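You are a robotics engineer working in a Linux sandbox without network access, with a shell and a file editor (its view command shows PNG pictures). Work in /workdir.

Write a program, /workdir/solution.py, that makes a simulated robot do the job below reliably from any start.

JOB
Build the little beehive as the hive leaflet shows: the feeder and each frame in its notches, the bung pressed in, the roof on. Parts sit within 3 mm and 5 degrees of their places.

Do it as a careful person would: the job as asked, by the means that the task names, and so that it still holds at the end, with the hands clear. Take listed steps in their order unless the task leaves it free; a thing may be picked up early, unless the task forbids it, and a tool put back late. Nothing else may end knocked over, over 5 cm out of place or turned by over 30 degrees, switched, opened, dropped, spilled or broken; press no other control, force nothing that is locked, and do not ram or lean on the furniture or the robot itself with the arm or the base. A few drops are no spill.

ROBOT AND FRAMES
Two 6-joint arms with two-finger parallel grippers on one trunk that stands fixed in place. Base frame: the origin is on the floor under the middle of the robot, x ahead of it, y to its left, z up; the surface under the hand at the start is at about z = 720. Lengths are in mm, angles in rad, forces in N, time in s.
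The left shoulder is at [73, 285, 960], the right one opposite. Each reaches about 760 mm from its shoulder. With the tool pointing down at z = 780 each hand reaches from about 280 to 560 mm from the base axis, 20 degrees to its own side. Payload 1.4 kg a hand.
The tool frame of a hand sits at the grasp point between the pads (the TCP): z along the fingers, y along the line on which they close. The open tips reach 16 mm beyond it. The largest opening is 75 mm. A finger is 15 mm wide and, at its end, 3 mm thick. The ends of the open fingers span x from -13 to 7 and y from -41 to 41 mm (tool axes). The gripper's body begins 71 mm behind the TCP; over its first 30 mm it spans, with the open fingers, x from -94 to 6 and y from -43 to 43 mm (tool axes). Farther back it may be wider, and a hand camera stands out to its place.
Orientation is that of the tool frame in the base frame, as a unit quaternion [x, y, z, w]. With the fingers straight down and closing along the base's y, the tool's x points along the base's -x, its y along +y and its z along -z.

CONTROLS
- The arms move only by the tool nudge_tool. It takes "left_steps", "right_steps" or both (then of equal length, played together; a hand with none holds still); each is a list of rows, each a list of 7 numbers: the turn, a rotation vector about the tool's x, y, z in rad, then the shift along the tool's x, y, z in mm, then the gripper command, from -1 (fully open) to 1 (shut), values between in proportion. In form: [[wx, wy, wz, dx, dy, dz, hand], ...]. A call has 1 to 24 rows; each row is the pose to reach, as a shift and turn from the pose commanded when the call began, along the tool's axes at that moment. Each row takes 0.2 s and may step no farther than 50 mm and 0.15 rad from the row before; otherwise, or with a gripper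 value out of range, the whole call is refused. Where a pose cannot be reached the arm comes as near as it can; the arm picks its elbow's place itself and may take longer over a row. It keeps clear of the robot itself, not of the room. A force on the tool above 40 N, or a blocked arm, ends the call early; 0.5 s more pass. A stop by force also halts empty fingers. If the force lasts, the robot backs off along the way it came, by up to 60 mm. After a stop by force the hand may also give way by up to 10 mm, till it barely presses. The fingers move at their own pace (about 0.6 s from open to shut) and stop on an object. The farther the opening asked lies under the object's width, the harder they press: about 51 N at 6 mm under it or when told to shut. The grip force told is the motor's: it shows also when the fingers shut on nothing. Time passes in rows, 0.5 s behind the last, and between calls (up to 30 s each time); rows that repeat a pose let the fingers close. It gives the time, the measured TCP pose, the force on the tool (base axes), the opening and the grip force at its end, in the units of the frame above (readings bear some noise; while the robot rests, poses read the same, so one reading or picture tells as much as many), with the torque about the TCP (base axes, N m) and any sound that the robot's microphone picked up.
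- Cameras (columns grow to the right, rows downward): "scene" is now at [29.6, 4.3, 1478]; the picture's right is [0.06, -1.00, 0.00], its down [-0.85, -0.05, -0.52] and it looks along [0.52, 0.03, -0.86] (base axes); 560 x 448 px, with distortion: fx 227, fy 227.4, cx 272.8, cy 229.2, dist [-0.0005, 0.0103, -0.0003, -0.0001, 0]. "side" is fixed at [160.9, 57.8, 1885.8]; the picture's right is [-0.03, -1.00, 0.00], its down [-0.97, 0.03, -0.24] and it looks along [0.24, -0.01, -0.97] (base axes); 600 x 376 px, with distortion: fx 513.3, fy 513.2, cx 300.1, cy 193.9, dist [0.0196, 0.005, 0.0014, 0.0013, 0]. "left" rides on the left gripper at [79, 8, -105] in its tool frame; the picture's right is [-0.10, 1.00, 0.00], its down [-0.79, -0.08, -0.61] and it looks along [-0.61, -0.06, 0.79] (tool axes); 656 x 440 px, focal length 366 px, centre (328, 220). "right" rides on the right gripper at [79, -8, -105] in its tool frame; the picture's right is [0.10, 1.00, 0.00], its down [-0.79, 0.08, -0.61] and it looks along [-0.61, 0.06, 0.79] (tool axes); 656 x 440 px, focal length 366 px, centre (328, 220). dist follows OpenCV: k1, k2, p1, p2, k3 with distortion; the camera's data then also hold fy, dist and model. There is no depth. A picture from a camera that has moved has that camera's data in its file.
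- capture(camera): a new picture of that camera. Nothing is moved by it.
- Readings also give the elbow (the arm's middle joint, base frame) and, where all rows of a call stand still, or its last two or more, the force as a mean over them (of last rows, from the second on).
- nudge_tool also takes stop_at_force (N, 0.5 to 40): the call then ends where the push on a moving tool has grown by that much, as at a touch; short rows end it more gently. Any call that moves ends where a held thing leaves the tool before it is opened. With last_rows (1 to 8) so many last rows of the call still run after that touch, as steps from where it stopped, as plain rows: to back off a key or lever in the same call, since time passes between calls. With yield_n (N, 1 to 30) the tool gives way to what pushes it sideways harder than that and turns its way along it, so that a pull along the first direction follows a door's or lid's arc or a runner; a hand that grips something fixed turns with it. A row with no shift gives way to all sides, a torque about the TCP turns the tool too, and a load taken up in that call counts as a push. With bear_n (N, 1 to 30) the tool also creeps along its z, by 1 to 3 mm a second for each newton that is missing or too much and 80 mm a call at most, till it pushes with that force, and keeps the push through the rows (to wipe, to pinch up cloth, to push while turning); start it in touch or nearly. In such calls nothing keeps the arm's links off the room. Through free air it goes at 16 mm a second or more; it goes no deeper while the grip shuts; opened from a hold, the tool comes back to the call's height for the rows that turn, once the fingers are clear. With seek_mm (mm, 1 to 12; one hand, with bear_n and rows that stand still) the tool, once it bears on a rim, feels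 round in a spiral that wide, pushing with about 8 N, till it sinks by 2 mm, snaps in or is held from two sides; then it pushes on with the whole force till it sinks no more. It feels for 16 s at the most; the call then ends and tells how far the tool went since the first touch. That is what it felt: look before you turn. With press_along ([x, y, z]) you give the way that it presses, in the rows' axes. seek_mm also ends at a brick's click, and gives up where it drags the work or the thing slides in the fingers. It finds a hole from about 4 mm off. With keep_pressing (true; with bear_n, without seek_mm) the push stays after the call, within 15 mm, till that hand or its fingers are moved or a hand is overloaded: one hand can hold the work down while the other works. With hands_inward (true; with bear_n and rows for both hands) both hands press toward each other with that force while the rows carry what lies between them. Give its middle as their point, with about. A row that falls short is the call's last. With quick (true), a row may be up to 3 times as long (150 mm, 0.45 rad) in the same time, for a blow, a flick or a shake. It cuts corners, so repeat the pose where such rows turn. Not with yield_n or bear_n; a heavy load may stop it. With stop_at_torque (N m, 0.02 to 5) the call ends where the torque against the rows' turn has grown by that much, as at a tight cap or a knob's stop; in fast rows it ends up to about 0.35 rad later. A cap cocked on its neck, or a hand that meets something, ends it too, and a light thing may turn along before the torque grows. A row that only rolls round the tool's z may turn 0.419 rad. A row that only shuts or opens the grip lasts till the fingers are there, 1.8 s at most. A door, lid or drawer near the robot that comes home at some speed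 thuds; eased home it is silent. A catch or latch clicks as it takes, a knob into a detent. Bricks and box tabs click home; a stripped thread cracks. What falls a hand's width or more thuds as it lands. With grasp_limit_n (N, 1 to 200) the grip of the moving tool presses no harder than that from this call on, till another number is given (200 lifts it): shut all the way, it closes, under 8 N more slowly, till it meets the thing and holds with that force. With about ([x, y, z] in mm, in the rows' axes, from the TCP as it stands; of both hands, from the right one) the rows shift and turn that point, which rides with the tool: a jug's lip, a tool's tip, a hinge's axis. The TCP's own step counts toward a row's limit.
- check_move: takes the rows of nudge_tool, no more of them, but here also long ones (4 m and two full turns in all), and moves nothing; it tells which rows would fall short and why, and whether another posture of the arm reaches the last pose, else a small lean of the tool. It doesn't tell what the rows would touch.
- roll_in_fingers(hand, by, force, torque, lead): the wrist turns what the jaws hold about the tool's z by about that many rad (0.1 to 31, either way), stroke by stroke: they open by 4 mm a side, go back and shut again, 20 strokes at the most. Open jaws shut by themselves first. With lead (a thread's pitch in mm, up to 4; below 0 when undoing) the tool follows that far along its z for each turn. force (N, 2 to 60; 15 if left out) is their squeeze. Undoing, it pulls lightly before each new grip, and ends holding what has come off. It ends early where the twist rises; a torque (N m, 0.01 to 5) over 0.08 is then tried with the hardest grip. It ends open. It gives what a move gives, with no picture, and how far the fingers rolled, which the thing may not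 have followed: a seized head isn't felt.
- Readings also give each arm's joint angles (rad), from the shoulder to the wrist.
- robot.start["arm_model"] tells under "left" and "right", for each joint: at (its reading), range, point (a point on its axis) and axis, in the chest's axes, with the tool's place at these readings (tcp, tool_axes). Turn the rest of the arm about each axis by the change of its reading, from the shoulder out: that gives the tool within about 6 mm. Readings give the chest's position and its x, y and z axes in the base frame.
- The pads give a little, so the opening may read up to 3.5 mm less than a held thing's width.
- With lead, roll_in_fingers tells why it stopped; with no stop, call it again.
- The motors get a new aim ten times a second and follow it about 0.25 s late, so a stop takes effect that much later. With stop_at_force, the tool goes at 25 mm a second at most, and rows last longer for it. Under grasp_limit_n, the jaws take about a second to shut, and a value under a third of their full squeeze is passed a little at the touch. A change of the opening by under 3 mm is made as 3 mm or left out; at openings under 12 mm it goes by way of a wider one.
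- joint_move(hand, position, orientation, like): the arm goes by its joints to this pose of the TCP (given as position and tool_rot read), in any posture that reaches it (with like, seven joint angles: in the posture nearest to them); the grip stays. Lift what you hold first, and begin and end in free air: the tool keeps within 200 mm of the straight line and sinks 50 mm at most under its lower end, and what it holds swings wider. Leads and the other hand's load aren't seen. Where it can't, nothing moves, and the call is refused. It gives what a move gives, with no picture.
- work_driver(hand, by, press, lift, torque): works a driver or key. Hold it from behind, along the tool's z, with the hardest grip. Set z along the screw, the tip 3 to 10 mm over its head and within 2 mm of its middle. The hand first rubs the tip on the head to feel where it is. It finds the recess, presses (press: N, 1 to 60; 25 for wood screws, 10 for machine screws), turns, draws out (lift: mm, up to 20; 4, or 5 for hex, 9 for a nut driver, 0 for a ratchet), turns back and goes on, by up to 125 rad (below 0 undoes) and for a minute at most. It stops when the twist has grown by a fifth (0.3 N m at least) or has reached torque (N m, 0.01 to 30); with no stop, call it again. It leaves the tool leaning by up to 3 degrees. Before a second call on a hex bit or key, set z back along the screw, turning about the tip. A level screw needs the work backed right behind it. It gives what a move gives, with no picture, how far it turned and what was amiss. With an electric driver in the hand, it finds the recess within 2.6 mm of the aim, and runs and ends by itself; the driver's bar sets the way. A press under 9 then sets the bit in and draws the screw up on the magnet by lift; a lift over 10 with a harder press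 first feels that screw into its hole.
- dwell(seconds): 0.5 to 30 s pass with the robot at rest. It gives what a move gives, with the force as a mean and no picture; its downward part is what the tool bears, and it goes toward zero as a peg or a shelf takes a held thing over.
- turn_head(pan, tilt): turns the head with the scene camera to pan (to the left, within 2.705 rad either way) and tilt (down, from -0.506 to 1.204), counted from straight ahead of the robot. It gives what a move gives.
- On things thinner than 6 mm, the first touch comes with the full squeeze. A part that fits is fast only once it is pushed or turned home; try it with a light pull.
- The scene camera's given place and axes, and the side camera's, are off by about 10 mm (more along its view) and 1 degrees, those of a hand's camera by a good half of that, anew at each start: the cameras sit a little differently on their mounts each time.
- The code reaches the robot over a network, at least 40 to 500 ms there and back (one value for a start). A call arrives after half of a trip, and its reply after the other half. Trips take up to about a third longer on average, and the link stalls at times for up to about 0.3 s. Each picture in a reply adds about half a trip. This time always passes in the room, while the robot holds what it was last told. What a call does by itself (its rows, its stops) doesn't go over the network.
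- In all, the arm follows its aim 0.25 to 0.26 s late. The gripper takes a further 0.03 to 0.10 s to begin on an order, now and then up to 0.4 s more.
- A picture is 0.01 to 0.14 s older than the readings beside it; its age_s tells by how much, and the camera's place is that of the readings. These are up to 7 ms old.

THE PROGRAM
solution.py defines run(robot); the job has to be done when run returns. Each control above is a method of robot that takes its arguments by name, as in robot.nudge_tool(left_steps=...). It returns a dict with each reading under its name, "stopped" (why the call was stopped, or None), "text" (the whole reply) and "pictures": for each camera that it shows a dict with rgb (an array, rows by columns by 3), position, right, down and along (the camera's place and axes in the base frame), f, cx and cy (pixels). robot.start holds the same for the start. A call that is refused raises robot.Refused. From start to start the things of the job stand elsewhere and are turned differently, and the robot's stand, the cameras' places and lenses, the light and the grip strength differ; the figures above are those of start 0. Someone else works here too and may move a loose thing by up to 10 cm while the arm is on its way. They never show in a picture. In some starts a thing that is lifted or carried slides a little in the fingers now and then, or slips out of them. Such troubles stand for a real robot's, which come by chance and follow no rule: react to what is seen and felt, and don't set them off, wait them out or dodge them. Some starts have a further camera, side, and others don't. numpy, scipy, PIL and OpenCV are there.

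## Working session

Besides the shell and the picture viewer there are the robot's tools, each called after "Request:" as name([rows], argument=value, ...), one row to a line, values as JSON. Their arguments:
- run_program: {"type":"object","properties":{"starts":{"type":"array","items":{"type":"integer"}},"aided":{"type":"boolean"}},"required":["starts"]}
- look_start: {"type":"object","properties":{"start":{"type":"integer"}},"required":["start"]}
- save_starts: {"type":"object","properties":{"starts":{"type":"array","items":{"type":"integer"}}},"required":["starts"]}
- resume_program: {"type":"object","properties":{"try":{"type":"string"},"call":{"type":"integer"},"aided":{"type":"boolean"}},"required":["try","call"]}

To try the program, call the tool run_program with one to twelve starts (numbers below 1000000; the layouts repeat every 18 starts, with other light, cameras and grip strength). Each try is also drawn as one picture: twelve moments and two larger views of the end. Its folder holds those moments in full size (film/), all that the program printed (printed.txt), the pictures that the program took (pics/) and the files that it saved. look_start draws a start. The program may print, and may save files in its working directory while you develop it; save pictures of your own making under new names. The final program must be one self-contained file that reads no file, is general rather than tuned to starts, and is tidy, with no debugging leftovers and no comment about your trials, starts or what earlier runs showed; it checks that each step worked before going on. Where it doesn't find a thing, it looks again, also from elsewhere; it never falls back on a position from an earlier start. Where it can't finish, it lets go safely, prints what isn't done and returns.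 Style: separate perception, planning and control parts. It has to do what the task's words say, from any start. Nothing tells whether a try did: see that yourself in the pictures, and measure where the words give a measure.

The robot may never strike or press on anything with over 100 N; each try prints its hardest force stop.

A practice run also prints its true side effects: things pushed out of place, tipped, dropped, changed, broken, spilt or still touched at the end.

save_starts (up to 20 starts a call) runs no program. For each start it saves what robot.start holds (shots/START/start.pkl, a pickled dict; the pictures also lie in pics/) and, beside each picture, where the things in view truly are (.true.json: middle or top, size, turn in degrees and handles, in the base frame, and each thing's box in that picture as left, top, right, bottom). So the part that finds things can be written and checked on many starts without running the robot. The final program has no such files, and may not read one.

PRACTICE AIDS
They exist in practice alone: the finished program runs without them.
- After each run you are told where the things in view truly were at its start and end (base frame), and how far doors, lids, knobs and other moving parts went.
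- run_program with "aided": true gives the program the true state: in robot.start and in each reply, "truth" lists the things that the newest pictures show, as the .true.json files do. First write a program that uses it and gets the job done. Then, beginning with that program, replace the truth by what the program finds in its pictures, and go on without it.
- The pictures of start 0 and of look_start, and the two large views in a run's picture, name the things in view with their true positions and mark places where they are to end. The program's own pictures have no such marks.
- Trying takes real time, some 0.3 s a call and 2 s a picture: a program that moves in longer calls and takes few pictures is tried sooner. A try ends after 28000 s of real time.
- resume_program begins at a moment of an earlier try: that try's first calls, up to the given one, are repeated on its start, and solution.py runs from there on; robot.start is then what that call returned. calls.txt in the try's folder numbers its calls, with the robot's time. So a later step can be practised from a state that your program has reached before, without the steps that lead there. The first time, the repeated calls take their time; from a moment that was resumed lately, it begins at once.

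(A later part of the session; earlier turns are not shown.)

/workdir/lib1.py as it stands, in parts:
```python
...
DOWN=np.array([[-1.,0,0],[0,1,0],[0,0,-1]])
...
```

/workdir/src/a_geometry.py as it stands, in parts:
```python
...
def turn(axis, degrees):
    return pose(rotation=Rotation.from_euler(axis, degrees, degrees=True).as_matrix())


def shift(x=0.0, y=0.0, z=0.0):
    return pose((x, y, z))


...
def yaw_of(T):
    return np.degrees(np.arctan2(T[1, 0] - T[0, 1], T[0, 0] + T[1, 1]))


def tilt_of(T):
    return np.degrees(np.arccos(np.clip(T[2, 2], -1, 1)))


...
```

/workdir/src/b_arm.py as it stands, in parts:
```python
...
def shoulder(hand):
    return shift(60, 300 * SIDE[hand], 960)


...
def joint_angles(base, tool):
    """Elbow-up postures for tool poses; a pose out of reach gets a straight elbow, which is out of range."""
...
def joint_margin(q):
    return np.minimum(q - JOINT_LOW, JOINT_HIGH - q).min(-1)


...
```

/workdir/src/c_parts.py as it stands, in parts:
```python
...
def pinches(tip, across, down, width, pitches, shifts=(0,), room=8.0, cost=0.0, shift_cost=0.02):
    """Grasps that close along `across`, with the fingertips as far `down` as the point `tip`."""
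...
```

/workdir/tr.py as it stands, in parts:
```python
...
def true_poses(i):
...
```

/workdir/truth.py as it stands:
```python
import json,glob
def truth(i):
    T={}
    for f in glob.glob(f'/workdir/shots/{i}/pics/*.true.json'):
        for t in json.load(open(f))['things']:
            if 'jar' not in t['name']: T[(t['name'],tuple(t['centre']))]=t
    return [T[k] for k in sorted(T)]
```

```bash
cd /workdir; cat src/e_world.py src/f_search.py
```

```text
# ======================================================================================
# Perception II: one Kalman filter over the arms' errors and the places of all parts
# ======================================================================================

SLOP = np.radians(0.12)


def spread(mm, degrees):
    """Covariance of a twist; each of the two may be one number or three."""
    return np.diag(np.r_[np.broadcast_to(mm, 3), np.radians(np.broadcast_to(degrees, 3))] ** 2.0)


ARM_ERRORS = {"offset": np.diag(np.radians([1.5, 1.5, 2, 2, 2, 2]) ** 2),
              "flex": np.diag([0, 0.003, 0.003, 0.012, 0.012, 0.012]) ** 2,
              "slop": np.eye(6) * SLOP ** 2,
              "base": spread(7, 0.7),
              "mount": spread(4.5, 0.7),
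              "lens": np.diag([0.003, 2.5, 2.5, 0.008]) ** 2}


def chain(a, b):
    """Product of two poses, each with the Jacobian of its twist."""
    return a[0] @ b[0], adjoint(inverse(b[0])) @ a[1] + b[1]


def seen_from(a, b):
    return chain((inverse(a[0]), -adjoint(a[0]) @ a[1]), b)


class World:
    """What is believed of the arms and parts. A held part's pose is kept in its hand's axes."""

    def __init__(self):
        self.value, self.rows, self.P = {}, {}, np.zeros((0, 0))
        self.holder, self.reading, self.width = {}, {}, {}
        self.surveyed = False
        for hand in SIDE:
            for key, covariance in ARM_ERRORS.items():
                value = {"base": shoulder(hand), "mount": CAMERA_MOUNT[hand]}.get(key, np.zeros(len(covariance)))
                self._set((hand, key), value, covariance)

    def _set(self, key, value, covariance, J=None):
        """Gives a key a new value: a function of the state so far (J), plus fresh uncertainty."""
        size = len(covariance)
        J = np.zeros((size, len(self.P))) if J is None else J
        if key not in self.rows:
            self.rows[key] = slice(len(self.P), len(self.P) + size)
            self.P, J = np.pad(self.P, (0, size)), np.pad(J, ((0, 0), (0, size)))
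        rows, cross = self.rows[key], J @ self.P
        self.P[rows], self.P[:, rows] = cross, cross.T
        self.P[rows, rows] = cross @ J.T + covariance
        self.value[key] = value

    def _own(self, key):
        return self.value[key], np.eye(len(self.P))[self.rows[key]]

    # ---- the arms

    def read(self, hand, tool):
        """Takes in the tool pose that the motors tell."""
        q = joint_angles(shoulder(hand), tool)
        kept = np.exp(-np.sum((q - self.reading.get(hand, q)) ** 2) / 0.6 ** 2)
        slop, J = self._own((hand, "slop"))
        self._set((hand, "slop"), kept * slop, (1 - kept ** 2) * ARM_ERRORS["slop"], kept * J)
        self.reading[hand] = q

    def held(self, hand):
        return next((name for name, holder in self.holder.items() if holder == hand), None)

    def _torques(self, hand, q):
        name = self.held(hand)
        load = (part_of(name).mass, apply(self.value[name], part_of(name).body.middle)) if name else ()
        return gravity_torques(link_poses(shoulder(hand), q), *load)

    def bias(self, hand, q):
        """How far the true joint angles lie from those read."""
        return (self.value[hand, "offset"] + self.value[hand, "slop"]
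                + self.value[hand, "flex"] * self._torques(hand, q))

    def links(self, hand):
        return link_poses(self.value[hand, "base"], self.posture(hand))

    def tool(self, hand):
        base, J = self._own((hand, "base"))
        links = self.links(hand)
        back = inverse(links[-1])
        J = adjoint(back @ base) @ J
        turns = np.array([adjoint(back @ link)[:, 3 + axis] for link, axis in zip(links, JOINT_AXES)]).T
        J[:, self.rows[hand, "offset"]] = J[:, self.rows[hand, "slop"]] = turns
        J[:, self.rows[hand, "flex"]] = turns * self._torques(hand, self.reading[hand])
        return links[-1], J

    def camera(self, hand):
        return chain(self.tool(hand), self._own((hand, "mount")))

    def reading_for(self, hand, tool):
        """The tool pose that the motors will tell when the tool truly has this pose."""
        q = joint_angles(self.value[hand, "base"], tool)
        return link_poses(shoulder(hand), q - self.bias(hand, q - self.value[hand, "offset"]))[-1]

    # ---- the parts

    def frame(self, name):
        """Pose and Jacobian of a part, or of a hand's tool."""
        if name in SIDE:
            return self.tool(name)
        holder = self.holder[name]
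        return chain(self.tool(holder), self._own(name)) if holder else self._own(name)

    def pose(self, name):
        if name in SIDE:
            return self.links(name)[-1]
        return self.pose(self.holder[name]) @ self.value[name] if self.holder[name] else self.value[name]

    def posture(self, hand):
        return self.reading[hand] + self.bias(hand, self.reading[hand])

    def put(self, name, T, covariance, on=None, holder=None):
        """Believes a part to have the pose T, in the room or relative to another frame."""
        place = (T, np.zeros((6, len(self.P))))
        place = chain(self.frame(on), place) if on else place
        place = seen_from(self.tool(holder), place) if holder else place
        self._set(name, place[0], covariance, place[1])
        self.holder[name] = holder

    def hand_to(self, name, holder, covariance):
        self.put(name, pose(), covariance, on=name, holder=holder)

    def doubt(self, name, covariance):
        self.P[self.rows[name], self.rows[name]] += covariance

    def forget(self, name):
        self.holder.pop(name, None)

    def relative(self, a, b):
        """Pose of b in a, and its covariance."""
        T, J = seen_from(self.frame(a), self.frame(b))
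        return T, J @ self.P @ J.T

    def in_camera(self, hand, name):
        T, J = seen_from(self.camera(hand), self.frame(name))
        return T, J @ self.P @ J.T + spread(0.2, 0.05)

    # ---- measurements

    def _update(self, measure, information, pull):
        """Iterated update; measure() gives the measurement's offset from the belief, and its Jacobian."""
        prior, step = dict(self.value), np.zeros(len(self.P))
        for _ in range(3):
            offset, H = measure()
            gain = self.P @ H.T @ np.linalg.inv(np.eye(len(H)) + information @ H @ self.P @ H.T)
            step = gain @ (pull + information @ (offset + H @ step))
            for key, value in prior.items():
                change = step[self.rows[key]]
                self.value[key] = value @ from_twist(change) if value.ndim == 2 else value + change
        self.P = self.P - gain @ information @ H @ self.P
        self.P = (self.P + self.P.T) / 2

    def take_match(self, hand, name, match, lens, noise=spread(0.15, 0.05)):
        def measure():
            T, J = seen_from(self.camera(hand), self.frame(name))
            now, lens_J = self._own((hand, "lens"))
            return np.r_[to_twist(inverse(T) @ match.T), lens - now], np.vstack([J, lens_J])

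        soften = np.linalg.inv(np.eye(10) + match.information @ np.pad(noise, (0, 4)))
        self._update(measure, soften @ match.information, soften @ match.pull)

    def take_fact(self, a, b, T, covariance):
        """Learns that b has the pose T in a."""
        def measure():
            now, J = seen_from(self.frame(a), self.frame(b))
            return to_twist(inverse(now) @ T), J

        self._update(measure, np.linalg.inv(covariance), np.zeros(6))
# ======================================================================================
# Perception III: searching a picture for a part that may lie anywhere
# ======================================================================================

CELL = 3.0


def colour_map(picture, material):
    """How well each pixel's hue suits a material, judged against the wood that fills most of the picture."""
    log = cv2.GaussianBlur(np.log(picture.rgb.astype(np.float32) + 6), (0, 0), 1.2)
    red, yellow = log[..., 0] - log[..., 1], log[..., 1] - log[..., 2]
    wooden = (red > 0.15) & (yellow > 0.25) & (picture.rgb[..., 0] > 70)
    if wooden.sum() > 500:
        red, yellow = red - np.median(red[wooden]), yellow - np.median(yellow[wooden])
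    else:
        red, yellow = red - 0.35, yellow - 0.5
    lead = {"paint": -red - 0.25, "metal": np.minimum(-yellow - 0.08, red + 0.45), "comb": yellow - 0.25}[material]
    return (0.5 + 0.5 * np.tanh(lead / 0.1)) * (picture.rgb.max(2) > 25)


class View:
    """A picture with its camera's pose and what stands in its way."""

    def __init__(self, picture, camera, doubt, screens):
        self.picture, self.camera, self.doubt, self.screens = picture, camera, doubt, screens
        self.colour = functools.lru_cache(maxsize=None)(functools.partial(colour_map, picture))

    def sees(self, points):
        """Pixels of points given in the camera, and which of them show."""
        pixels = self.picture.project(points)
        shown = (points[:, 2] > 20) & self.picture.inside(pixels)
        for screen, S, grow in self.screens:
            back = inverse(S)
            shown[shown] = ~screen.hides(apply(back, points[shown]), back[:3, 3], grow, start=2.5)
        return pixels, shown

    def colour_fit(self, part, T):
        """Share of the part's coloured faces that show their colour; None where none are in sight."""
        if not part.patches:
            return None
        points = np.array([point for point, _ in part.patches])
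        pixels, shown = self.sees(apply(T, points))
        shown &= ~part.body.hides(points, inverse(T)[:3, 3])
        rows, columns = self.picture.index(pixels)
        values = [self.colour(part.patches[k][1])[rows[k], columns[k]] for k in np.flatnonzero(shown)]
        return float(np.mean(values)) if len(values) > 2 else None

    def edge_evidence(self):
        """Per direction and pixel: how much nearer an edge is than usual, leaving out the edges of known things."""
        maps = self.picture.maps
        near = maps[..., 2] * np.exp(-(maps[..., 0] ** 2 + maps[..., 1] ** 2) / 12.0)
        evidence = np.array([n - 0.6 * cv2.blur(n, (25, 25)) for n in near])
        covered = np.zeros(evidence.shape[1:], np.uint8)
        for body, S, grow in self.screens:
            if body.spacing:
                outline = Outline(self.picture, body, S, spacing=0.1)
                for (u, v), (a, b), number in zip(outline.pixels, outline.normals, direction_bins(outline.normals)):
                    cv2.line(evidence[number], (int(u + 3 * b), int(v - 3 * a)), (int(u - 3 * b), int(v + 3 * a)), 0, 5)
            else:
                for solid in body.solids:
                    corners = apply(S, solid.corners)
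                    if (corners[:, 2] > 5).any():
                        hull = cv2.convexHull(np.clip(self.picture.project(corners), -3000, 3000).astype(np.int32))
                        cv2.fillConvexPoly(covered, hull, 1)
        return evidence, cv2.dilate(covered, np.ones((7, 7), np.uint8)) > 0


def top_features(part, rest):
    """Edge points (with their directions) and colour patches that show from above when the part lies so."""
    body = part.body
    eyes = [apply(inverse(rest), np.array([400.0 * a, 400.0 * b, 1000])) for a in BOTH for b in BOTH]
    votes = sum(np.bincount(body.visible(eye), minlength=len(body.points)) for eye in eyes)
    index = np.flatnonzero(votes >= 3)
    index = index[np.argsort((index * 0.618034) % 1)[:110]]
    patches = [(apply(rest, point), material) for point, material in part.patches
               if not any(body.hides(point[None], eye)[0] for eye in eyes)]
    return apply(rest, body.points[index]), body.along[index] @ rest[:3, :3].T, patches


def sweep(view, evidence, covered, part, rest, low, high, count):
    """Tries the part, lying so, at every turn and every place between two corners; gives the best poses."""
    picture, back = view.picture, inverse(view.camera)
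    rest = pose(-apply(rest, part.body.middle) * [1, 1, 0]) @ rest
    points, along, patches = top_features(part, rest)
    border = int(np.linalg.norm(apply(rest, part.body.corners)[:, :2], axis=1).max() / CELL) + 2
    xs, ys = (np.arange(low[k] - border * CELL, high[k] + border * CELL, CELL) for k in (0, 1))
    ground = np.dstack([*np.meshgrid(xs, ys, indexing="ij"), np.zeros((len(xs), len(ys)))])

    @functools.lru_cache(maxsize=None)
    def level(z):
        seen = apply(back, ground + z * UP)
        pixels = picture.project(seen)
        index = picture.index(pixels)
        return seen[..., :2] / seen[..., 2:], index, (seen[..., 2] > 20) & picture.inside(pixels) & ~covered[index]

    @functools.lru_cache(maxsize=None)
    def edge_layer(z, heading, slope):
        ray, index, shown = level(z)
        way = back[:3, :3] @ (turn("z", heading) @ turn("y", -slope))[:3, 0]
        bins = direction_bins((way[:2] - ray * way[2])[..., ::-1] * [-1, 1])
        return np.where(shown, evidence[(bins, *index)], 0.1).astype(np.float32)

    @functools.lru_cache(maxsize=None)
    def colour_layer(z, material):
        _, index, shown = level(z)
        return np.where(shown, view.colour(material)[index], 0.15).astype(np.float32)

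    def window(layer, point):
        i, j = (border + np.round(point[:2] / CELL)).astype(int)
        return layer[i:i + len(xs) - 2 * border, j:j + len(ys) - 2 * border]

    upright = rest[2, 2] ** 2 > 0.99
    yaws = np.arange(0, 360 / (len(part.alike) if upright else 1), min(15, 1.3 * np.degrees(1 / border)))
    best = np.full((len(xs) - 2 * border, len(ys) - 2 * border), -1, np.float32)
    best_yaw = np.zeros_like(best)
    for yaw in yaws:
        R = turn("z", yaw)[:3, :3]
        score = np.zeros_like(best)
        for point, way in zip(points @ R.T, along @ R.T):
            heading, slope = np.round(np.degrees([np.arctan2(way[1], way[0]), np.arcsin(np.clip(way[2], -1, 1))]) / 15)
            if heading % 24 >= 12:
                slope = -slope
            score += window(edge_layer(4 * round(point[2] / 4), 15 * (heading % 12), 15 * slope), point)
        score /= len(points)
        for point, material in patches:
            score += 0.3 / len(patches) * window(colour_layer(8 * round(point[2] / 8), material), R @ point)
        best_yaw[score > best] = yaw
        best = np.maximum(best, score)
    peaks = np.argwhere(best >= cv2.dilate(best, np.ones((7, 7), np.uint8)))
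    peaks = peaks[np.argsort(-best[tuple(peaks.T)])[:count]]
    return [(float(best[i, j]), shift(xs[border + i], ys[border + j]) @ turn("z", best_yaw[i, j]) @ rest)
            for i, j in peaks]


def lying_doubt(part, T, mm=3.0, degrees=2.5):
    """Covariance of a part that was found lying at about T: it may stand on a board or lean on its edge."""
    tilt = part.wobble
    A = adjoint(inverse(T) @ pose(apply(T, part.body.middle)))
    return A @ spread((mm, mm, min(6.0, 2.5 * tilt)), (tilt, tilt, degrees)) @ A.T


def search(view, part, rests, low, high, fits=5):
    """Poses of the part that suit the picture, the best first, each with its rating."""
    evidence, covered = view.edge_evidence()
    guesses = [guess for rest in rests for guess in sweep(view, evidence, covered, part, rest, low, high, fits)]
    found = []
    for _, guess in sorted(guesses, key=lambda g: -g[0])[:fits]:
        T = inverse(view.camera) @ guess
        A = adjoint(inverse(T))
        height = adjoint(inverse(guess))[:, 2:3]
        slip = A @ view.doubt @ A.T
        level = np.eye(6) - np.outer(*[adjoint(inverse(guess))[:, 0]] * 2) - np.outer(*[adjoint(inverse(guess))[:, 1]] * 2)
        covariance = lying_doubt(part, guess) + level @ slip @ level.T
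        match = fit_body(view.picture, part.body, T, covariance, view.screens, starts=100)
        found.append((rating(view, part, match), match))
    return sorted(found, key=lambda f: -f[0])


def rating(view, part, match):
    """One figure for how sure a match is: its edges, how much of it shows, and its colours."""
    if match.count < 8:
        return 0.0
    colour = view.colour_fit(part, match.T)
    return (match.score * match.count + 0.3 * 25) / (match.count + 25) + (0 if colour is None else 0.25 * (colour - 0.6))
```

```bash
cd /workdir; cat src/g_space.py src/h_moves.py; cat lib.py tr.py t4.py
```

```text
# ======================================================================================
# Planning I: free space and routes through it
# ======================================================================================

TRUNK = Body([block((-100, 115), (-380, 380), (800, 905)), block((-100, 75), (-75, 75), (0, 1600))], 0)
TABLE_TOP = Body([block((0, 2000), (-2000, 2000), (0, TABLE))], 0)
# What stands round the hive's floor, in the floor's axes: the leaflet behind it and the shelf to the right.
SURROUNDINGS = Body([*[block((168 + 0.25 * z, 380), (-215, 215), (z, z + 55)) for z in range(0, 275, 55)],
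                     block((-700, 700), (-1200, -652), (-700, 1200))], 0)
# Room that the arms keep out of till they have seen what is there.
UNSEEN = Body([block((150, 2000), (-2000, 2000), (0, 850)), block((560, 2000), (-280, 280), (0, 1000)),
               block((-500, 2000), (-2000, -640), (0, 2000))], 0)
TRAVEL_GAP = 18.0


def arm_bodies(world, hand):
    links = world.links(hand)
    return [(gripper_body(round(world.width[hand])), links[-1])] + [(body, links[k]) for k, body in LINK_BODIES]


def obstacles(world, without=()):
    """Bodies and their poses: the room and all parts but those named."""
    bodies = [(TRUNK, pose()), (TABLE_TOP, pose())]
    bodies += [(part_of(name).body, world.pose(name)) for name in world.holder if name not in without]
    if "floor" in world.holder:
        bodies.append((SURROUNDINGS, world.pose("floor")))
    return bodies + ([] if world.surveyed else [(UNSEEN, pose())])


def distances(points, bodies, limit):
    """Distance of points (any shape) from the nearest body, no more than limit."""
    flat = points.reshape(-1, 3)
    out = np.broadcast_to(limit, points.shape[:-1]).astype(float).ravel()
    low, high = flat.min(0) - out.max(), flat.max(0) + out.max()
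    for body, T in bodies:
        middle, half = apply(T, body.middle), np.abs(T[:3, :3]) @ (body.high - body.middle)
        if (middle + half > low).all() and (middle - half < high).all():
            out = body.distance(apply(inverse(T), flat), out)
    return out.reshape(points.shape[:-1])


class Space:
    """Where one arm may be, among the given bodies and with the given load (a part and its pose in the tool)."""

    def __init__(self, world, hand, bodies, load=None):
        self.hand, self.bodies, self.load = hand, bodies, load
        self.base, self.bias = world.value[hand, "base"], world.bias(hand, world.reading[hand])

    @classmethod
    def now(cls, world, hand):
        name = world.held(hand)
        bodies = obstacles(world, [name]) + arm_bodies(world, OTHER[hand])
        return cls(world, hand, bodies, name and (part_of(name), world.value[name]))

    def solve(self, tools):
        """Postures for tool poses, and how far (rad) they stay from the joints' limits."""
        q = joint_angles(self.base, tools)
        return q, np.where(q[..., 2] > 0.3, joint_margin(q - self.bias), -1.0)

    def tool(self, q):
        return link_poses(self.base, q)[..., -1, :, :]

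    def clearance(self, q, width, limit=30.0):
        """For each of several postures, the least gap that the arm and its load leave."""
        balls = arm_balls(round(width))
        links = link_poses(self.base, q)
        points = np.concatenate([apply(links[:, k], balls[balls[:, 0] == k, 1:4]) for k in (1, 2, 3, 6)], 1)
        radii = balls[:, 4] + 2.0 * (balls[:, 4] > 0)
        gaps = (distances(points, self.bodies, radii + limit) - radii).min(1)
        if self.load:
            part, grip = self.load
            poses, arm = links[:, -1] @ grip, balls[:, 0] < 6
            own = distances(apply(inverse(poses), points[:, arm]), [(part.body, pose())], radii[arm] + limit) - radii[arm]
            gaps = np.min([gaps, own.min(1), distances(apply(poses, part.skin), self.bodies, limit).min(1)], 0)
        return gaps

    def sweep(self, a, b, step=12.0):
        """Postures from a to b, about `step` mm apart."""
        return np.linspace(a, b, 2 + int(travel(a, b) / step))

    def route(self, start, goal, width):
        """Postures to pass through from start to goal, or None. Near its ends a route may run close to things."""
        ends = np.array([start, goal])
        tools, end_gaps = self.tool(ends), self.clearance(ends, width)
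        ways = [shift(z=up) @ T @ shift(z=-back) for T in tools for up, back in
                ((25, 0), (60, 0), (120, 0), (200, 0), (0, 30), (0, 80), (70, 70), (160, 90))]
        ways += [shift(x, y, 0) @ T for T in tools for x, y in ((-60, 0), (0, 50), (0, -50))]
        between, margin = self.solve(np.array(ways))
        high = [(heading, lean, 1.75, 1.1, 0, 0) for heading in (-0.9, -0.4, 0, 0.4, 0.9) for lean in (-0.5, 0.05)]
        middles = [(start + goal) / 2 + [0, -lift, 0, 0, 0, 0] for lift in (0.2, 0.45, 0.7)]
        middles += [end + [0, -lift, 0, 0, 0, 0] for end in ends for lift in (0.3, 0.6)]
        nodes = np.vstack([ends, between[margin > 0.03], high, middles])
        nodes = nodes[(joint_margin(nodes - self.bias) > 0.03) | (np.arange(len(nodes)) < 2)]

        def free(postures):
            away = travel(postures[:, None], ends)
            needed = np.minimum(TRAVEL_GAP, (end_gaps - 1.5 + 0.12 * np.maximum(away - 25, 0)).min(1))
            return self.clearance(postures, width) >= needed

        nodes = nodes[free(nodes)]
        lengths = travel(nodes[:, None], nodes) + 40
        tried = np.zeros(lengths.shape, bool)
        for _ in range(150):
            before = dijkstra(lengths, indices=0, return_predecessors=True)[1]
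            if before[1] < 0:
                break
            path = [1]
            while path[0]:
                path.insert(0, before[path[0]])
            for a, b in zip(path, path[1:]):
                if not tried[a, b] and not free(self.sweep(nodes[a], nodes[b], 16.0)).all():
                    lengths[a, b] = lengths[b, a] = np.inf
                    break
                tried[a, b] = tried[b, a] = True
            else:
                return nodes[path]
        return None


def travel(a, b):
    """About how far (mm) the hand moves between two postures."""
    return np.linalg.norm((a - b) * [450, 450, 350, 220, 190, 110], axis=-1)
# ======================================================================================
# Planning II: which hand takes a part how, and where it changes its grip on the way
# ======================================================================================

APPROACH = 55.0
LEAST_MARGIN, LEAST_GAP = 0.06, 1.2


def free_height(part, T, bodies):
    """How far a part must rise from T to be clear of the things round it."""
    heights = np.arange(20.0, 140.0, 5.0)
    gaps = distances(apply(T, part.skin) + heights[:, None, None] * UP, bodies, 12.0).min(1)
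    return heights[np.argmax(gaps >= min(gaps.max(), 12.0) - 0.5)]


def handover_poses(part):
    """Poses of a part in free air, where both hands can reach it."""
    faces = [turn("x", a) for a in (0, 90, 180, 270)] + [turn("y", a) for a in (90, 270)]
    return [shift(400, 0, 1030) @ turn("z", yaw) @ turn("x", tilt) @ face @ pose(-part.body.middle)
            for yaw in range(0, 360, 30) for tilt in (0, 30, -30) for face in faces]


def resting_poses(world, name, bodies):
    """Free places where a part can be set down upright, to be taken anew."""
    part, poses = part_of(name), []
    yaws = [turn("z", yaw) for yaw in range(0, 360, 30)]
    if name == "crown" and "box" in world.holder:
        return [world.pose("box") @ shift(z=BOX_HEIGHT) @ yaw for yaw in yaws]
    if name == "slide":
        return poses
    wide = name in ("box", "roof")
    floor = world.pose("floor")
    for x, y in itertools.product((-150, -80, 0), (320, 390) if wide else (-500, -430, -170, -80, 80)):
        for yaw in yaws:
            T = floor @ shift(x, y, BOARD - TABLE if wide else 0) @ yaw @ part.rests[0]
            if distances(apply(shift(z=16) @ T, part.skin), bodies, 15.0).min() > 14:
                poses.append(T)
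    return poses


@functools.lru_cache(maxsize=None)
def pair_cost(giving, taking):
    """Cost of one hand joining the other on a part; infinite where they would touch."""
    balls = arm_balls(round(taking.opening))
    balls = balls[balls[:, 0] == 6]
    bodies = [gripper_body(round(giving.opening)), gripper_body(round(giving.width))]
    bodies += [body for link, body in LINK_BODIES if link == 6]
    poses = [inverse(giving.T @ shift(z=-a)) @ taking.T @ shift(z=-b) for a, b in ((0, 0), (0, 20), (0, 50), (20, 0), (50, 0))]
    gaps = distances(apply(np.array(poses), balls[:, 1:4]), [(body, pose()) for body in bodies], balls[:, 4] + 20)
    least = (gaps - balls[:, 4]).min()
    return np.inf if least < 6 else (20 - least) / 14


class Stop:
    """A pose of a part on its way, where a hand takes it or lets it go."""

    def __init__(self, T, in_air=False):
        self.T, self.in_air, self.rise = T, in_air, 0.0 if in_air else None


class Itinerary:
    """Finds the cheapest way to bring a part to one of several goal poses.

    Costs are first reckoned from reach alone. Clearance is only checked for the way that looks
    best, over and over, until that way proves free."""

    def __init__(self, world, name, goals, shunned=()):
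        self.world, self.name, self.part = world, name, part_of(name)
        self.holder = world.holder[name]
        self.grasps = [grasp for grasp in self.part.grasps]
        if self.holder:
            width = world.width[self.holder]
            near = min(self.grasps, key=lambda g: abs(g.width - width) + gap(g.T, inverse(world.value[name]))[0])
            self.grasps.append(Grasp(inverse(world.value[name]), near.width, near.opening, 0.0))
        self.bodies = obstacles(world, [name])
        self.stops, self.costs, self.checked = [], {hand: [] for hand in SIDE}, set()
        self.add([Stop(world.pose(name))] + [Stop(T) for T in goals])
        self.goals = np.arange(1, len(self.stops))
        self.pairs = np.zeros((len(self.grasps),) * 2)
        for hand, grasp in shunned:
            if grasp in self.grasps:
                self.costs[hand][0, self.grasps.index(grasp)] += 1.0

    def add(self, stops):
        tools = np.array([stop.T for stop in stops])[:, None] @ np.array([grasp.T for grasp in self.grasps])
        for hand in SIDE:
            space = Space(self.world, hand, ())
            q, margin = space.solve(tools)
            margin = np.minimum(margin, space.solve(tools @ shift(z=-APPROACH))[1])
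            cost = 4 * np.maximum(0.3 - margin, 0) + 0.1 * q[..., 4] ** 2 + 0.03 * q[..., 5] ** 2
            cost = np.where(margin > LEAST_MARGIN, cost + 0.5 * np.array([g.cost for g in self.grasps]), np.inf)
            self.costs[hand] = np.vstack([*self.costs[hand], *cost])
        self.stops += stops

    def check(self, s, hand, g):
        """Works out the true cost of a grasp at a stop, and of the next cheapest ones there too."""
        stop, costs = self.stops[s], self.costs[hand][s]
        if stop.rise is None:
            stop.rise = free_height(self.part, stop.T, self.bodies)
        around = Space(self.world, hand, self.bodies)
        itself = Space(self.world, hand, self.bodies + [(self.part.body, stop.T)] * (self.name != "bung"))
        for k in [g, *[k for k in np.argsort(costs) if (s, hand, k) not in self.checked and k != g][:5]]:
            self.checked.add((s, hand, k))
            if np.isfinite(costs[k]):
                grasp = self.grasps[k]
                T = stop.T @ grasp.T
                coming = itself.solve(np.array([T @ shift(z=-d) for d in (0, 10, 22, 36, APPROACH)]))[0]
                rising, margin = around.solve(np.array([shift(z=stop.rise * share) @ T for share in (0.3, 0.6, 1)]))
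                least = min(itself.clearance(coming, grasp.opening, 8.0).min(), around.clearance(rising, grasp.width, 8.0).min())
                free = least > LEAST_GAP and margin.min() > LEAST_MARGIN
                costs[k] += 0.15 * max(6 - least, 0) + 2 * max(0.2 - margin.min(), 0) if free else np.inf

    def arms_meet(self, s, giver, g, taker, k):
        stop, width = self.stops[s], self.grasps[k].opening
        space = Space(self.world, giver, ())
        links = link_poses(space.base, space.solve(stop.T @ self.grasps[g].T)[0])
        space = Space(self.world, taker, [(body, links[link]) for link, body in LINK_BODIES])
        tools = np.array([stop.T @ self.grasps[k].T @ shift(z=-d) for d in (0, APPROACH)])
        return space.clearance(space.solve(tools)[0], width).min() < 12

    def cheapest(self, changes):
        """The best way with so many changes of grip, as legs: (hand, grasp, stop it is brought to)."""
        in_air = np.array([stop.in_air for stop in self.stops])
        usable = np.arange(len(self.stops)) > self.goals[-1]
        ways = {hand: [(self.costs[hand][s, g], [(hand, g, s)])
                       for g, s in enumerate(self.goals[self.costs[hand][self.goals].argmin(0)])] for hand in SIDE}
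        for _ in range(changes):
            longer = {hand: [(np.inf, [])] * len(self.grasps) for hand in SIDE}
            for giver, taker in itertools.product(SIDE, SIDE):
                taking = self.costs[taker] + [cost for cost, _ in ways[taker]]
                stops = np.flatnonzero(usable & (~in_air | (giver != taker)) & np.isfinite(taking.min(1) + self.costs[giver].min(1)))
                grips = np.flatnonzero(np.isfinite(taking[stops]).any(0))
                if len(stops):
                    total = (self.costs[giver][stops, :, None] + taking[np.ix_(stops, grips)][:, None]
                             + np.where(in_air[stops, None, None], self.pairs[:, grips], 0.5))
                    for g, options in enumerate(total.transpose(1, 0, 2)):
                        s, k = np.unravel_index(options.argmin(), options.shape)
                        if options[s, k] < longer[giver][g][0]:
                            longer[giver][g] = (options[s, k], [(giver, g, stops[s])] + ways[taker][grips[k]][1])
            ways = longer
        if self.holder:
            return ways[self.holder][-1]
        return min(((cost + self.costs[hand][0, g], legs) for hand in SIDE for g, (cost, legs) in enumerate(ways[hand])),
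                   key=lambda way: way[0])

    def proves_free(self, legs):
        starts = [None if self.holder else 0] + [s for _, _, s in legs]
        for (giver, g, s), (taker, k, _) in zip(legs, legs[1:]):
            if self.stops[s].in_air and ("pairs", g) not in self.checked:
                self.checked.add(("pairs", g))
                self.pairs[g] = [pair_cost(self.grasps[g], other) for other in self.grasps]
                return False
        unchecked = [(s, hand, g) for (hand, g, end), start in zip(legs, starts) for s in (start, end)
                     if s is not None and (s, hand, g) not in self.checked]
        for entry in unchecked:
            if entry not in self.checked:
                self.check(*entry)
        for (giver, g, s), (taker, k, _) in zip(legs, legs[1:]):
            if not unchecked and self.stops[s].in_air and self.arms_meet(s, giver, g, taker, k):
                self.costs[taker][s, k] = np.inf
                return False
        return not unchecked

    def plan(self, most_changes=2):
        """Legs of the way, each (hand, grasp, stop); None where there is no way."""
        for changes in range(most_changes + 1):
            if changes == 1:
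                self.add([Stop(T) for T in resting_poses(self.world, self.name, self.bodies)]
                         + [Stop(T, in_air=True) for T in handover_poses(self.part)])
            for _ in range(400):
                cost, legs = self.cheapest(changes)
                if not np.isfinite(cost):
                    break
                if self.proves_free(legs):
                    self.cost = cost
                    return [(hand, self.grasps[g], self.stops[s]) for hand, g, s in legs]
        return None
import sys,pickle,glob,os,time,json
for f in sorted(glob.glob('/workdir/src/*.py')): exec(compile(open(f).read(),f,'exec'))
from tools_m import montage
from truth import truth
np.set_printoptions(precision=2,suppress=True,linewidth=170)
DEG=np.array([1,1,1,57.3,57.3,57.3])
NAME={'hive floor':'floor','hive box':'box','entrance slide':'slide','syrup feeder':'feeder','comb frame':'frame','crown board':'crown','cork bung':'bung','hive roof':'roof','frame board':'rack'}
def overlay(view,items,scale=1.0):
    im=cv2.resize(view.picture.rgb[...,::-1],None,fx=scale,fy=scale,interpolation=cv2.INTER_CUBIC)
    for body,T,*c in items:
        for u in (Outline(view.picture,body,T,view.screens,spacing=3).pixels+.5)*scale-.5: cv2.circle(im,tuple((u*16).astype(int)),14,c[0] if c else (255,0,255),-1,cv2.LINE_AA,4)
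    return np.ascontiguousarray(im[::-1,::-1])
# true poses (my part frames) from the truth lists, for offline checks only
from lib import *
def true_poses(i):
    TT=truth(i%18)+truth(i%18+18); D={}
    fr=sorted({tuple(t['centre']):t for t in TT if t['name']=='comb frame'}.values(),key=lambda t:-t['centre'][1])
    fr=[t for k,t in enumerate(fr) if k==0 or abs(t['centre'][1]-fr[k-1]['centre'][1])>10]
    for t in TT:
        n=NAME.get(t['name'])
        if n in(None,'frame','rack'): continue
        p=PARTS[n]; c=np.array(t['centre'],float)
        if n=='feeder': R=turn('z',t['yaw']+90)@turn('x',t['tilt'] if t['tilt']>60 else 0)
        elif n=='slide': R=turn('z',t['yaw']+90)@turn('y',-t['tilt'])
        else: R=turn('z',t['yaw']+90)
        D[n]=pose(c)@R@pose(-p.body.middle)
    for k,t in enumerate(fr): D[f'frame {k+1}']=pose(t['centre'])@turn('z',t['yaw']+90)@pose(-PARTS['frame'].body.middle)
    D['rack']=D['frame 1']@shift(0,-85,-76); D['rack'][2,3]=730
    return D
if __name__=='__main__':
    for i in range(18):
        D=true_poses(i); print(i,len(D),' '.join('%s(%d,%d,%d|%d)'%(n[:3],*D[n][:3,3],yaw_of(D[n])) for n in ('floor','box','roof','rack','crown','feeder','slide','bung') if n in D))
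from tr import *
def goals(W,n):
    if n=='box': return [W.pose('floor')@shift(z=DECK)]
    B=W.pose('box')
    if n=='slide': T=B@shift(-71.2)
    elif n=='feeder': T=B@shift(0,NOTCHES[5],LEDGE)
    elif n.startswith('frame'): T=B@shift(0,NOTCHES[int(n[-1])-1],LEDGE)
    elif n=='crown': T=B@shift(z=105)
    elif n=='bung': T=W.pose('crown')@shift(*HOLE,8-9.7)
    else: T=B@shift(z=93)
    return [T@A for A in part_of(n).alike]
def desc(h,g,s):
    R=(s.T@g.T@DOWN)[:3,:3]; return '%s%s w%d tilt%d'%(h[0].upper(),'~' if s.in_air else '',g.width,tilt_of(R))
for i in map(int,sys.argv[1:]):
    D=true_poses(i); W=World(); W.surveyed=True
    D.setdefault('floor',shift(614.5,-50,720))
    for h in SIDE: W.reading[h]=np.array([0,-.3,1.8,1.2,0,0]); W.width[h]=75
    for n,T in D.items(): W.put(n,T,spread(1,1))
    out=[]
    for n in ['box','slide','feeder',*FRAMES,'crown','bung','roof']:
        t=time.time(); I=Itinerary(W,n,goals(W,n)); L=I.plan(); dt=time.time()-t
        out.append(f"{n[:3]}{n[-1] if ' ' in n else ''}:"+('NONE' if L is None else '>'.join(desc(*l) for l in L)+' c%.1f'%I.cost)+(' %.0fs'%dt if dt>2 else ''))
        W.put(n,goals(W,n)[0],spread(1,1))
    print(i,' | '.join(out).replace(' w18','').replace('tilt','t'),flush=True)
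```

```bash
cd /workdir; python tr.py; cat solution.py | head -80; ls runs; cat mont.py crop.py truth.py; ls v | head -50
```

```text
0 13 flo(514,50,720|0) box(398,394,729|-3) roo(581,384,730|-3) rac(428,-221,730|-2) cro(590,-242,730|-2) fee(429,-413,800|36) sli(566,-481,720|-80) bun(319,-428,719|-95)
1 13 flo(564,0,720|0) box(453,330,729|3) roo(718,397,729|141) rac(458,-275,730|0) cro(620,-290,730|0) fee(480,-453,800|-153) sli(425,-531,720|169) bun(356,-493,719|-22)
2 13 flo(564,50,720|0) box(427,361,729|5) roo(610,379,730|5) rac(458,-225,730|0) cro(631,-308,730|-169) fee(458,-455,790|-9) sli(413,-391,757|1) bun(364,-180,719|19)
3 13 flo(414,50,720|0) box(301,474,729|163) roo(555,420,727|-176) rac(332,-213,730|-1) cro(495,-230,730|-1) fee(332,-299,806|-1) sli(421,-373,729|87) bun(242,-464,719|153)
4 13 flo(564,50,720|0) box(434,376,729|-4) roo(673,427,728|180) rac(441,-215,730|1) cro(604,-230,730|1) fee(442,-301,806|1) sli(372,-94,720|-42) bun(597,-409,729|154)
5 13 flo(514,0,720|0) box(396,347,729|-1) roo(632,374,730|-106) rac(443,-277,730|-1) cro(666,-336,730|85) fee(540,-517,796|-86) sli(361,-560,720|-104) bun(646,-185,729|80)
6 13 flo(564,50,720|0) box(451,397,729|-5) roo(634,383,730|-5) rac(465,-229,730|1) cro(656,-378,730|18) fee(639,-183,800|-34) sli(390,-357,720|10) bun(488,-326,729|-153)
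7 13 flo(464,0,720|0) box(340,337,729|1) roo(559,428,727|-147) rac(358,-275,730|0) cro(520,-290,730|0) fee(496,-513,790|-149) sli(280,-578,720|-123) bun(262,-397,719|141)
8 13 flo(564,50,720|0) box(401,426,729|-13) roo(677,453,729|148) rac(457,-233,730|2) cro(643,-265,730|-171) fee(461,-318,806|2) sli(377,-416,725|105) bun(380,-362,721|92)
9 13 flo(464,50,720|0) box(363,386,729|0) roo(594,437,730|50) rac(375,-220,730|-2) cro(536,-241,730|-2) fee(416,-481,790|-19) sli(330,-431,729|6) bun(260,-277,719|-158)
10 13 flo(514,0,720|0) box(391,327,729|4) roo(574,339,730|4) rac(424,-265,730|-2) cro(586,-286,730|-2) fee(299,-429,790|-108) sli(468,-514,720|-22) bun(312,-166,719|149)
11 13 flo(464,-50,720|0) box(326,353,729|12) roo(579,358,729|-24) rac(358,-325,730|0) cro(520,-340,730|0) fee(283,-154,790|-136) sli(354,-484,752|-168) bun(339,-539,721|-172)
12 13 flo(414,50,720|0) box(256,382,729|178) roo(524,394,730|-100) rac(308,-225,730|0) cro(498,-340,730|27) fee(308,-310,806|0) sli(506,-124,730|17) bun(210,-401,719|-166)
13 13 flo(414,50,720|0) box(266,392,729|-5) roo(505,443,728|-1) rac(312,-217,730|1) cro(527,-281,730|-93) fee(201,-277,790|-75) sli(371,-541,720|-103) bun(438,-397,729|-151)
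14 13 flo(514,0,720|0) box(394,332,729|-7) roo(641,375,730|64) rac(408,-275,730|0) cro(585,-350,730|180) fee(399,-542,790|-82) sli(553,-544,720|-5) bun(307,-246,719|-117)
15 13 flo(464,0,720|0) box(329,328,729|1) roo(533,395,729|-5) rac(357,-293,730|9) cro(547,-315,730|-178) fee(352,-547,732|-144) sli(316,-346,729|15) bun(382,-414,729|-15)
16 13 flo(464,50,720|0) box(346,381,729|-4) roo(530,370,730|-4) rac(370,-213,730|-3) cro(531,-238,730|-3) fee(257,-227,790|97) sli(369,-424,729|24) bun(380,-315,729|128)
17 12 box(528,352,729|-2) roo(687,326,730|-1) rac(525,-272,730|-1) cro(684,-315,730|-1) fee(389,-170,790|-88) sli(397,-551,720|-140) bun(400,-279,719|-93)
import numpy as np, cv2, pickle, time
from scipy.spatial.transform import Rotation as Rot
DOWN=np.array([[-1.,0,0],[0,1,0],[0,0,-1]])
def Rz(a): return Rot.from_euler('z',a,degrees=True).as_matrix()
def Ry(a): return Rot.from_euler('y',a,degrees=True).as_matrix()
def Rx(a): return Rot.from_euler('x',a,degrees=True).as_matrix()
LO=np.array([-2.583,-1.536,0.035,-1.536,0.035,-2.059]); HI=np.array([3.019,2.059,3.054,1.536,3.107,2.059])
def ik(h,p,R):
    """p (...,3), R (...,3,3) -> q (...,6), margin (rad, <0 unreachable)"""
    s=-1. if h=='left' else 1.
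    W=p-R@np.array([44.,0,166.3])-np.array([60.,-300*s,960])
    a1=np.arctan2(W[...,1],W[...,0]); r=np.hypot(W[...,0],W[...,1])-20
    c,n=np.cos(a1),np.sin(a1)
    M=R@DOWN
    M=np.stack([c[...,None]*M[...,0,:]+n[...,None]*M[...,1,:],-n[...,None]*M[...,0,:]+c[...,None]*M[...,1,:],M[...,2,:]],-2)
    b=np.arcsin(np.clip(-M[...,1,2],-1,1)); phi=np.arctan2(M[...,0,2],M[...,2,2]); g=np.arctan2(M[...,1,0],M[...,1,1])
    x=r+74*np.sin(phi); z=W[...,2]+74*np.cos(phi)
    L1=264.;L2=np.hypot(245,60); d=np.hypot(x,z)
    ce=(d*d-L1*L1-L2*L2)/(2*L1*L2); e=np.arccos(np.clip(ce,-1,1))
    a2=np.arctan2(x,z)-np.arctan2(L2*np.sin(e),L1+L2*np.cos(e))
    a3=e+np.arctan2(60,245)
    a4=phi-a2-a3+np.pi
    q=np.stack([s*a1,a2,a3,a4,np.pi/2-s*b,-s*g],-1)
    m=np.minimum(np.minimum(q-LO,HI-q).min(-1),(L1+L2-d)/100)
    return q,m
CAM={h:(np.array([79,8*s,-105.]),np.array([[-0.1*s,1,0],[-0.79,-0.08*s,-0.61],[-0.61,-0.06*s,0.79]]).T) for h,s in (('left',1),('right',-1))}
class Bot:
    def __init__(s,robot):
        s.r=robot; s.last=robot.start
        s.cmd={h:s.meas(h) for h in ('left','right')}
        s.grip={'left':-1.,'right':-1.}
        s.n=0; s.log=[]
    def meas(s,h):
        return np.array(s.last[h+'_position'],float),Rot.from_quat(s.last[h+'_tool_rot']).as_matrix()
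    def go(s,h,p,R=None,grip=None,step=40,astep=0.13,hold=0,quiet=True,**kw):
        p=np.array(p,float)
        if grip is not None: s.grip[h]=grip
        if R is None: R=s.cmd[h][1]
        if ik(h,p,R)[1]<0.0: print('UNREACHABLE',h,p,ik(h,p,R)); return None
        while True:
            p0,R0=s.cmd[h]
            d=R0.T@(p-p0); w=Rot.from_matrix(R0.T@R).as_rotvec()
            n=max(1,int(np.ceil(max(np.linalg.norm(d)/step,np.linalg.norm(w)/astep))))
            m=min(n,24)
            rows=[[*map(float,w*k/n),*map(float,d*k/n),s.grip[h]] for k in range(1,m+1)]
            if m==n: rows=(rows+rows[-1:]*hold)[:24]
            s.last=s.r.nudge_tool(**{h+'_steps':rows},**kw)
            s.cmd[h]=(p0+R0@d*m/n,R0@Rot.from_rotvec(w*m/n).as_matrix())
            if s.last['stopped']:
                print('STOP',s.last['stopped']); s.cmd[h]=s.meas(h); break
            if m==n: break
        pm,Rm=s.meas(h)
        if not quiet: print(h,'cmd',s.cmd[h][0].round(1),'err',(pm-s.cmd[h][0]).round(1),np.degrees(Rot.from_matrix(Rm@s.cmd[h][1].T).as_rotvec()).round(1),'F',s.last[h+'_force'],'w',s.last[h+'_width'],s.last[h+'_grasp_force'],s.last['text'].split('\n')[0][:150])
        if np.linalg.norm(pm-s.cmd[h][0])>25: s.cmd[h]=(pm,Rm)
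        return s.last
    def shot(s,cam,name):
        r=s.r.capture(camera=cam)
        r=dict(r); r['state']={k:v for k,v in s.last.items() if k not in('pictures',)}
        pickle.dump(r,open(name+'.pkl','wb'))
        cv2.imwrite(name+'.png',r['pictures'][cam]['rgb'][...,::-1])
        return r
    def view(s,h,target,dist,yaw,pitch,name,zmin=860,row=120,roll=0):
        for pt in range(pitch,70,3):
            R=Rz(yaw)@Ry(-pt)@Rx(roll)@DOWN
            c,A=CAM[h]; ray=A@np.array([0,(row-220)/366,1]); ray/=np.linalg.norm(ray)
            p=np.array(target)-R@(c+ray*dist)
            if p[2]<zmin: p=p+R@ray*(zmin-p[2])/(R@ray)[2]
            if ik(h,p,R)[1]>0.03: break
        if s.go(h,p,R) is not None: return s.shot(h,name)
def thing(T,name): return [t for t in T if t['name']==name]
def run(robot):
    b=Bot(robot); T=robot.start['truth']; rng=np.random.default_rng(1)
    c=lambda n,k=0:np.array(thing(T,n)[k]['centre'],float)
    b.go('left',[300,250,980],Ry(-10)@DOWN)
    b.go('right',[300,-330,980],Ry(-10)@DOWN)
    for h in ('left','right'):
        for k,g in enumerate((-1,-0.5,0,0.5,1,-1)):
            b.go(h,b.cmd[h][0],None,g,hold=5); b.shot(h,'grip_%s%d'%(h,k))
    box=c('hive box')
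    k=0
002_start3
003_start0
005_start0
006_start11
006_start15
006_start2
006_start3
006_start5
007_start0
import sys,glob,os
from tools_m import *
# usage: mont.py out cols scale files...
out,cols,scale=sys.argv[1],int(sys.argv[2]),float(sys.argv[3]); F=sys.argv[4:]
def ld(f):
    i=cv2.imread(f)
    return np.ascontiguousarray(i[::-1,::-1]) if i.shape[1]==656 and not os.environ.get('NOFLIP') else i
cv2.imwrite('v/'+out+'.png',montage([ld(f) for f in F],cols,[os.path.basename(f)[:-4] for f in F],scale))
import sys,cv2,numpy as np
from tools_m import montage
# crop.py out cols scale  file x y w h ...   (coords in flipped picture)
out,cols,sc=sys.argv[1],int(sys.argv[2]),float(sys.argv[3]); A=sys.argv[4:]; I=[]
for k in range(0,len(A),5):
    i=cv2.imread(A[k]); 
    if i.shape[1]==656: i=i[::-1,::-1]
    x,y,w,h=map(int,A[k+1:k+5]); c=cv2.resize(np.ascontiguousarray(i[y:y+h,x:x+w]),None,fx=sc,fy=sc,interpolation=cv2.INTER_CUBIC)
    I.append((255*(c/255.)**0.8).astype(np.uint8))
cv2.imwrite('v/'+out+'.png',montage(I,cols))
import json,glob
def truth(i):
    T={}
    for f in glob.glob(f'/workdir/shots/{i}/pics/*.true.json'):
        for t in json.load(open(f))['things']:
            if 'jar' not in t['name']: T[(t['name'],tuple(t['centre']))]=t
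    return [T[k] for k in sorted(T)]
W0.pkl
W1.pkl
W2.pkl
a.png
b.png
boxT.pkl
c.png
cal_left.pkl
o1.txt
o2.txt
scene0.png
scene1.png
scene2.png
side0.png
side1.png
side2.png
truth.txt
```

View /workdir/start0/pics/000_side.png

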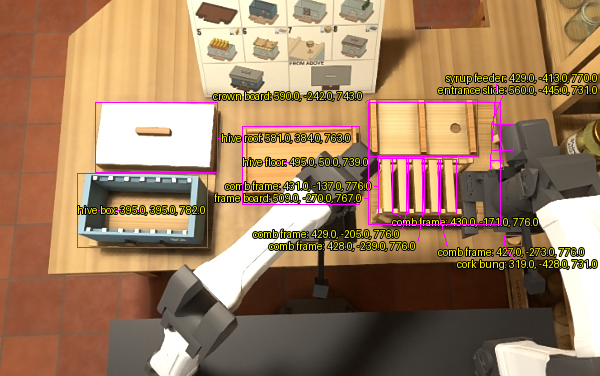

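View /workdir/start0/pics/000_scene.png

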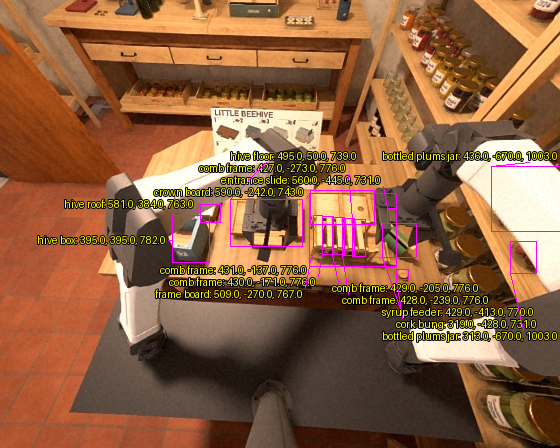

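```bash
cd /workdir; cat > t5.py <<'E'
from tr import *
def minroll(T0,hands=('left','right'),pitches=range(-35,56,5)):
    best=(99,)
    for hand in hands:
      for g in pinches((0,0,48),X,-UP,14.2,pitches,(0,20,-20,30,-30)):
        rolls=np.array(sorted(np.arange(-45,46,1.),key=abs))
        Ts=np.array([T0@shift(z=56)@turn('y',r)@shift(z=-56)@g.T for r in rolls])
        m=joint_margin(joint_angles(shoulder(hand),Ts))
        ok=np.flatnonzero(m>0.05)
        if len(ok) and abs(rolls[ok[0]])<abs(best[0]): best=(rolls[ok[0]],hand,round(tilt_of(g.T@DOWN)),g.T[1,3].round(),m[ok[0]].round(2))
    return best
for x,y in ((514,50),(514,0),(564,50),(564,0),(614,-50)):
    for up in (0,45): print(x,y,up,minroll(shift(x,y,720+30+93+up)),minroll(shift(x,y,720+30+93+up),pitches=(0,)))
for i in range(18):
    D=true_poses(i); print(i,D['roof'][:2,3].round(),round(yaw_of(D['roof'])),minroll(D['roof'],('left',)),minroll(shift(z=25)@D['roof'],('left',)))
E
python t5.py
```

```text
514 50 0 (np.float64(0.0), 'left', 20, np.float64(23.0), np.float64(0.16)) (np.float64(0.0), 'left', 0, np.float64(30.0), np.float64(0.06))
514 50 45 (np.float64(0.0), 'left', 30, np.float64(24.0), np.float64(0.12)) (np.float64(-6.0), 'left', 0, np.float64(20.0), np.float64(0.06))
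514 0 0 (np.float64(0.0), 'left', 30, np.float64(24.0), np.float64(0.21)) (np.float64(-16.0), 'left', 0, np.float64(30.0), np.float64(0.13))
514 0 45 (np.float64(0.0), 'left', 35, np.float64(35.0), np.float64(0.11)) (np.float64(-21.0), 'left', 0, np.float64(30.0), np.float64(0.13))
564 50 0 (np.float64(0.0), 'left', 45, np.float64(26.0), np.float64(0.07)) (np.float64(-9.0), 'left', 0, np.float64(30.0), np.float64(0.07))
564 50 45 (np.float64(0.0), 'left', 55, np.float64(27.0), np.float64(0.07)) (np.float64(-14.0), 'left', 0, np.float64(30.0), np.float64(0.12))
564 0 0 (np.float64(0.0), 'left', 50, np.float64(26.0), np.float64(0.1)) (np.float64(-26.0), 'left', 0, np.float64(30.0), np.float64(0.09))
564 0 45 (np.float64(-1.0), 'left', 55, np.float64(37.0), np.float64(0.08)) (np.float64(-31.0), 'left', 0, np.float64(30.0), np.float64(0.14))
614 -50 0 (np.float64(-10.0), 'right', 55, np.float64(-7.0), np.float64(0.07)) (np.float64(-20.0), 'right', 0, np.float64(-30.0), np.float64(0.09))
614 -50 45 (np.float64(-14.0), 'right', 55, np.float64(-7.0), np.float64(0.06)) (np.float64(-24.0), 'right', 0, np.float64(-30.0), np.float64(0.07))
0 [581. 384.] -3 (np.float64(0.0), 'left', 35, np.float64(-5.0), np.float64(0.31)) (np.float64(0.0), 'left', 35, np.float64(-5.0), np.float64(0.29))
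1 [718. 397.] 141 (np.float64(0.0), 'left', 50, np.float64(36.0), np.float64(0.11)) (np.float64(0.0), 'left', 50, np.float64(36.0), np.float64(0.05))
2 [610. 379.] 5 (np.float64(-7.0), 'left', 15, np.float64(28.0), np.float64(0.08)) (np.float64(-8.0), 'left', 15, np.float64(18.0), np.float64(0.07))
3 [555. 420.] -176 (np.float64(0.0), 'left', 15, np.float64(28.0), np.float64(0.1)) (np.float64(0.0), 'left', 10, np.float64(19.0), np.float64(0.06))
4 [673. 427.] 180 (np.float64(20.0), 'left', 25, np.float64(23.0), np.float64(0.07)) (np.float64(21.0), 'left', 20, np.float64(33.0), np.float64(0.07))
5 [632. 374.] -106 (np.float64(0.0), 'left', 20, np.float64(-23.0), np.float64(0.23)) (np.float64(0.0), 'left', 20, np.float64(-23.0), np.float64(0.14))
6 [634. 383.] -5 (np.float64(-8.0), 'left', 40, np.float64(-5.0), np.float64(0.06)) (np.float64(-8.0), 'left', 55, np.float64(23.0), np.float64(0.05))
7 [559. 428.] -147 (np.float64(0.0), 'left', 35, np.float64(-5.0), np.float64(0.42)) (np.float64(0.0), 'left', 35, np.float64(-5.0), np.float64(0.42))
8 [677. 453.] 148 (np.float64(0.0), 'left', 40, np.float64(35.0), np.float64(0.07)) (np.float64(0.0), 'left', 45, np.float64(26.0), np.float64(0.19))
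9 [594. 437.] 50 (np.float64(0.0), 'left', 15, np.float64(32.0), np.float64(0.14)) (np.float64(0.0), 'left', 20, np.float64(23.0), np.float64(0.19))
10 [574. 339.] 4 (np.float64(0.0), 'left', 30, np.float64(26.0), np.float64(0.06)) (np.float64(0.0), 'left', 25, np.float64(27.0), np.float64(0.08))
11 [579. 358.] -24 (np.float64(0.0), 'left', 35, np.float64(-5.0), np.float64(0.15)) (np.float64(0.0), 'left', 35, np.float64(-5.0), np.float64(0.15))
12 [524. 394.] -100 (np.float64(0.0), 'left', 10, np.float64(-29.0), np.float64(0.07)) (np.float64(0.0), 'left', 5, np.float64(-19.0), np.float64(0.15))
13 [505. 443.] -1 (np.float64(0.0), 'left', 35, np.float64(-5.0), np.float64(0.45)) (np.float64(0.0), 'left', 35, np.float64(-5.0), np.float64(0.45))
14 [641. 375.] 64 (np.float64(0.0), 'left', 20, np.float64(33.0), np.float64(0.08)) (np.float64(0.0), 'left', 25, np.float64(23.0), np.float64(0.21))
15 [533. 395.] -5 (np.float64(0.0), 'left', 35, np.float64(-5.0), np.float64(0.49)) (np.float64(0.0), 'left', 35, np.float64(-5.0), np.float64(0.49))
16 [530. 370.] -4 (np.float64(0.0), 'left', 35, np.float64(-5.0), np.float64(0.58)) (np.float64(0.0), 'left', 35, np.float64(-5.0), np.float64(0.58))
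17 [687. 326.] -1 (np.float64(-23.0), 'left', 5, np.float64(1.0), np.float64(0.07)) (np.float64(-24.0), 'left', 0, np.float64(0.0), np.float64(0.07))
```

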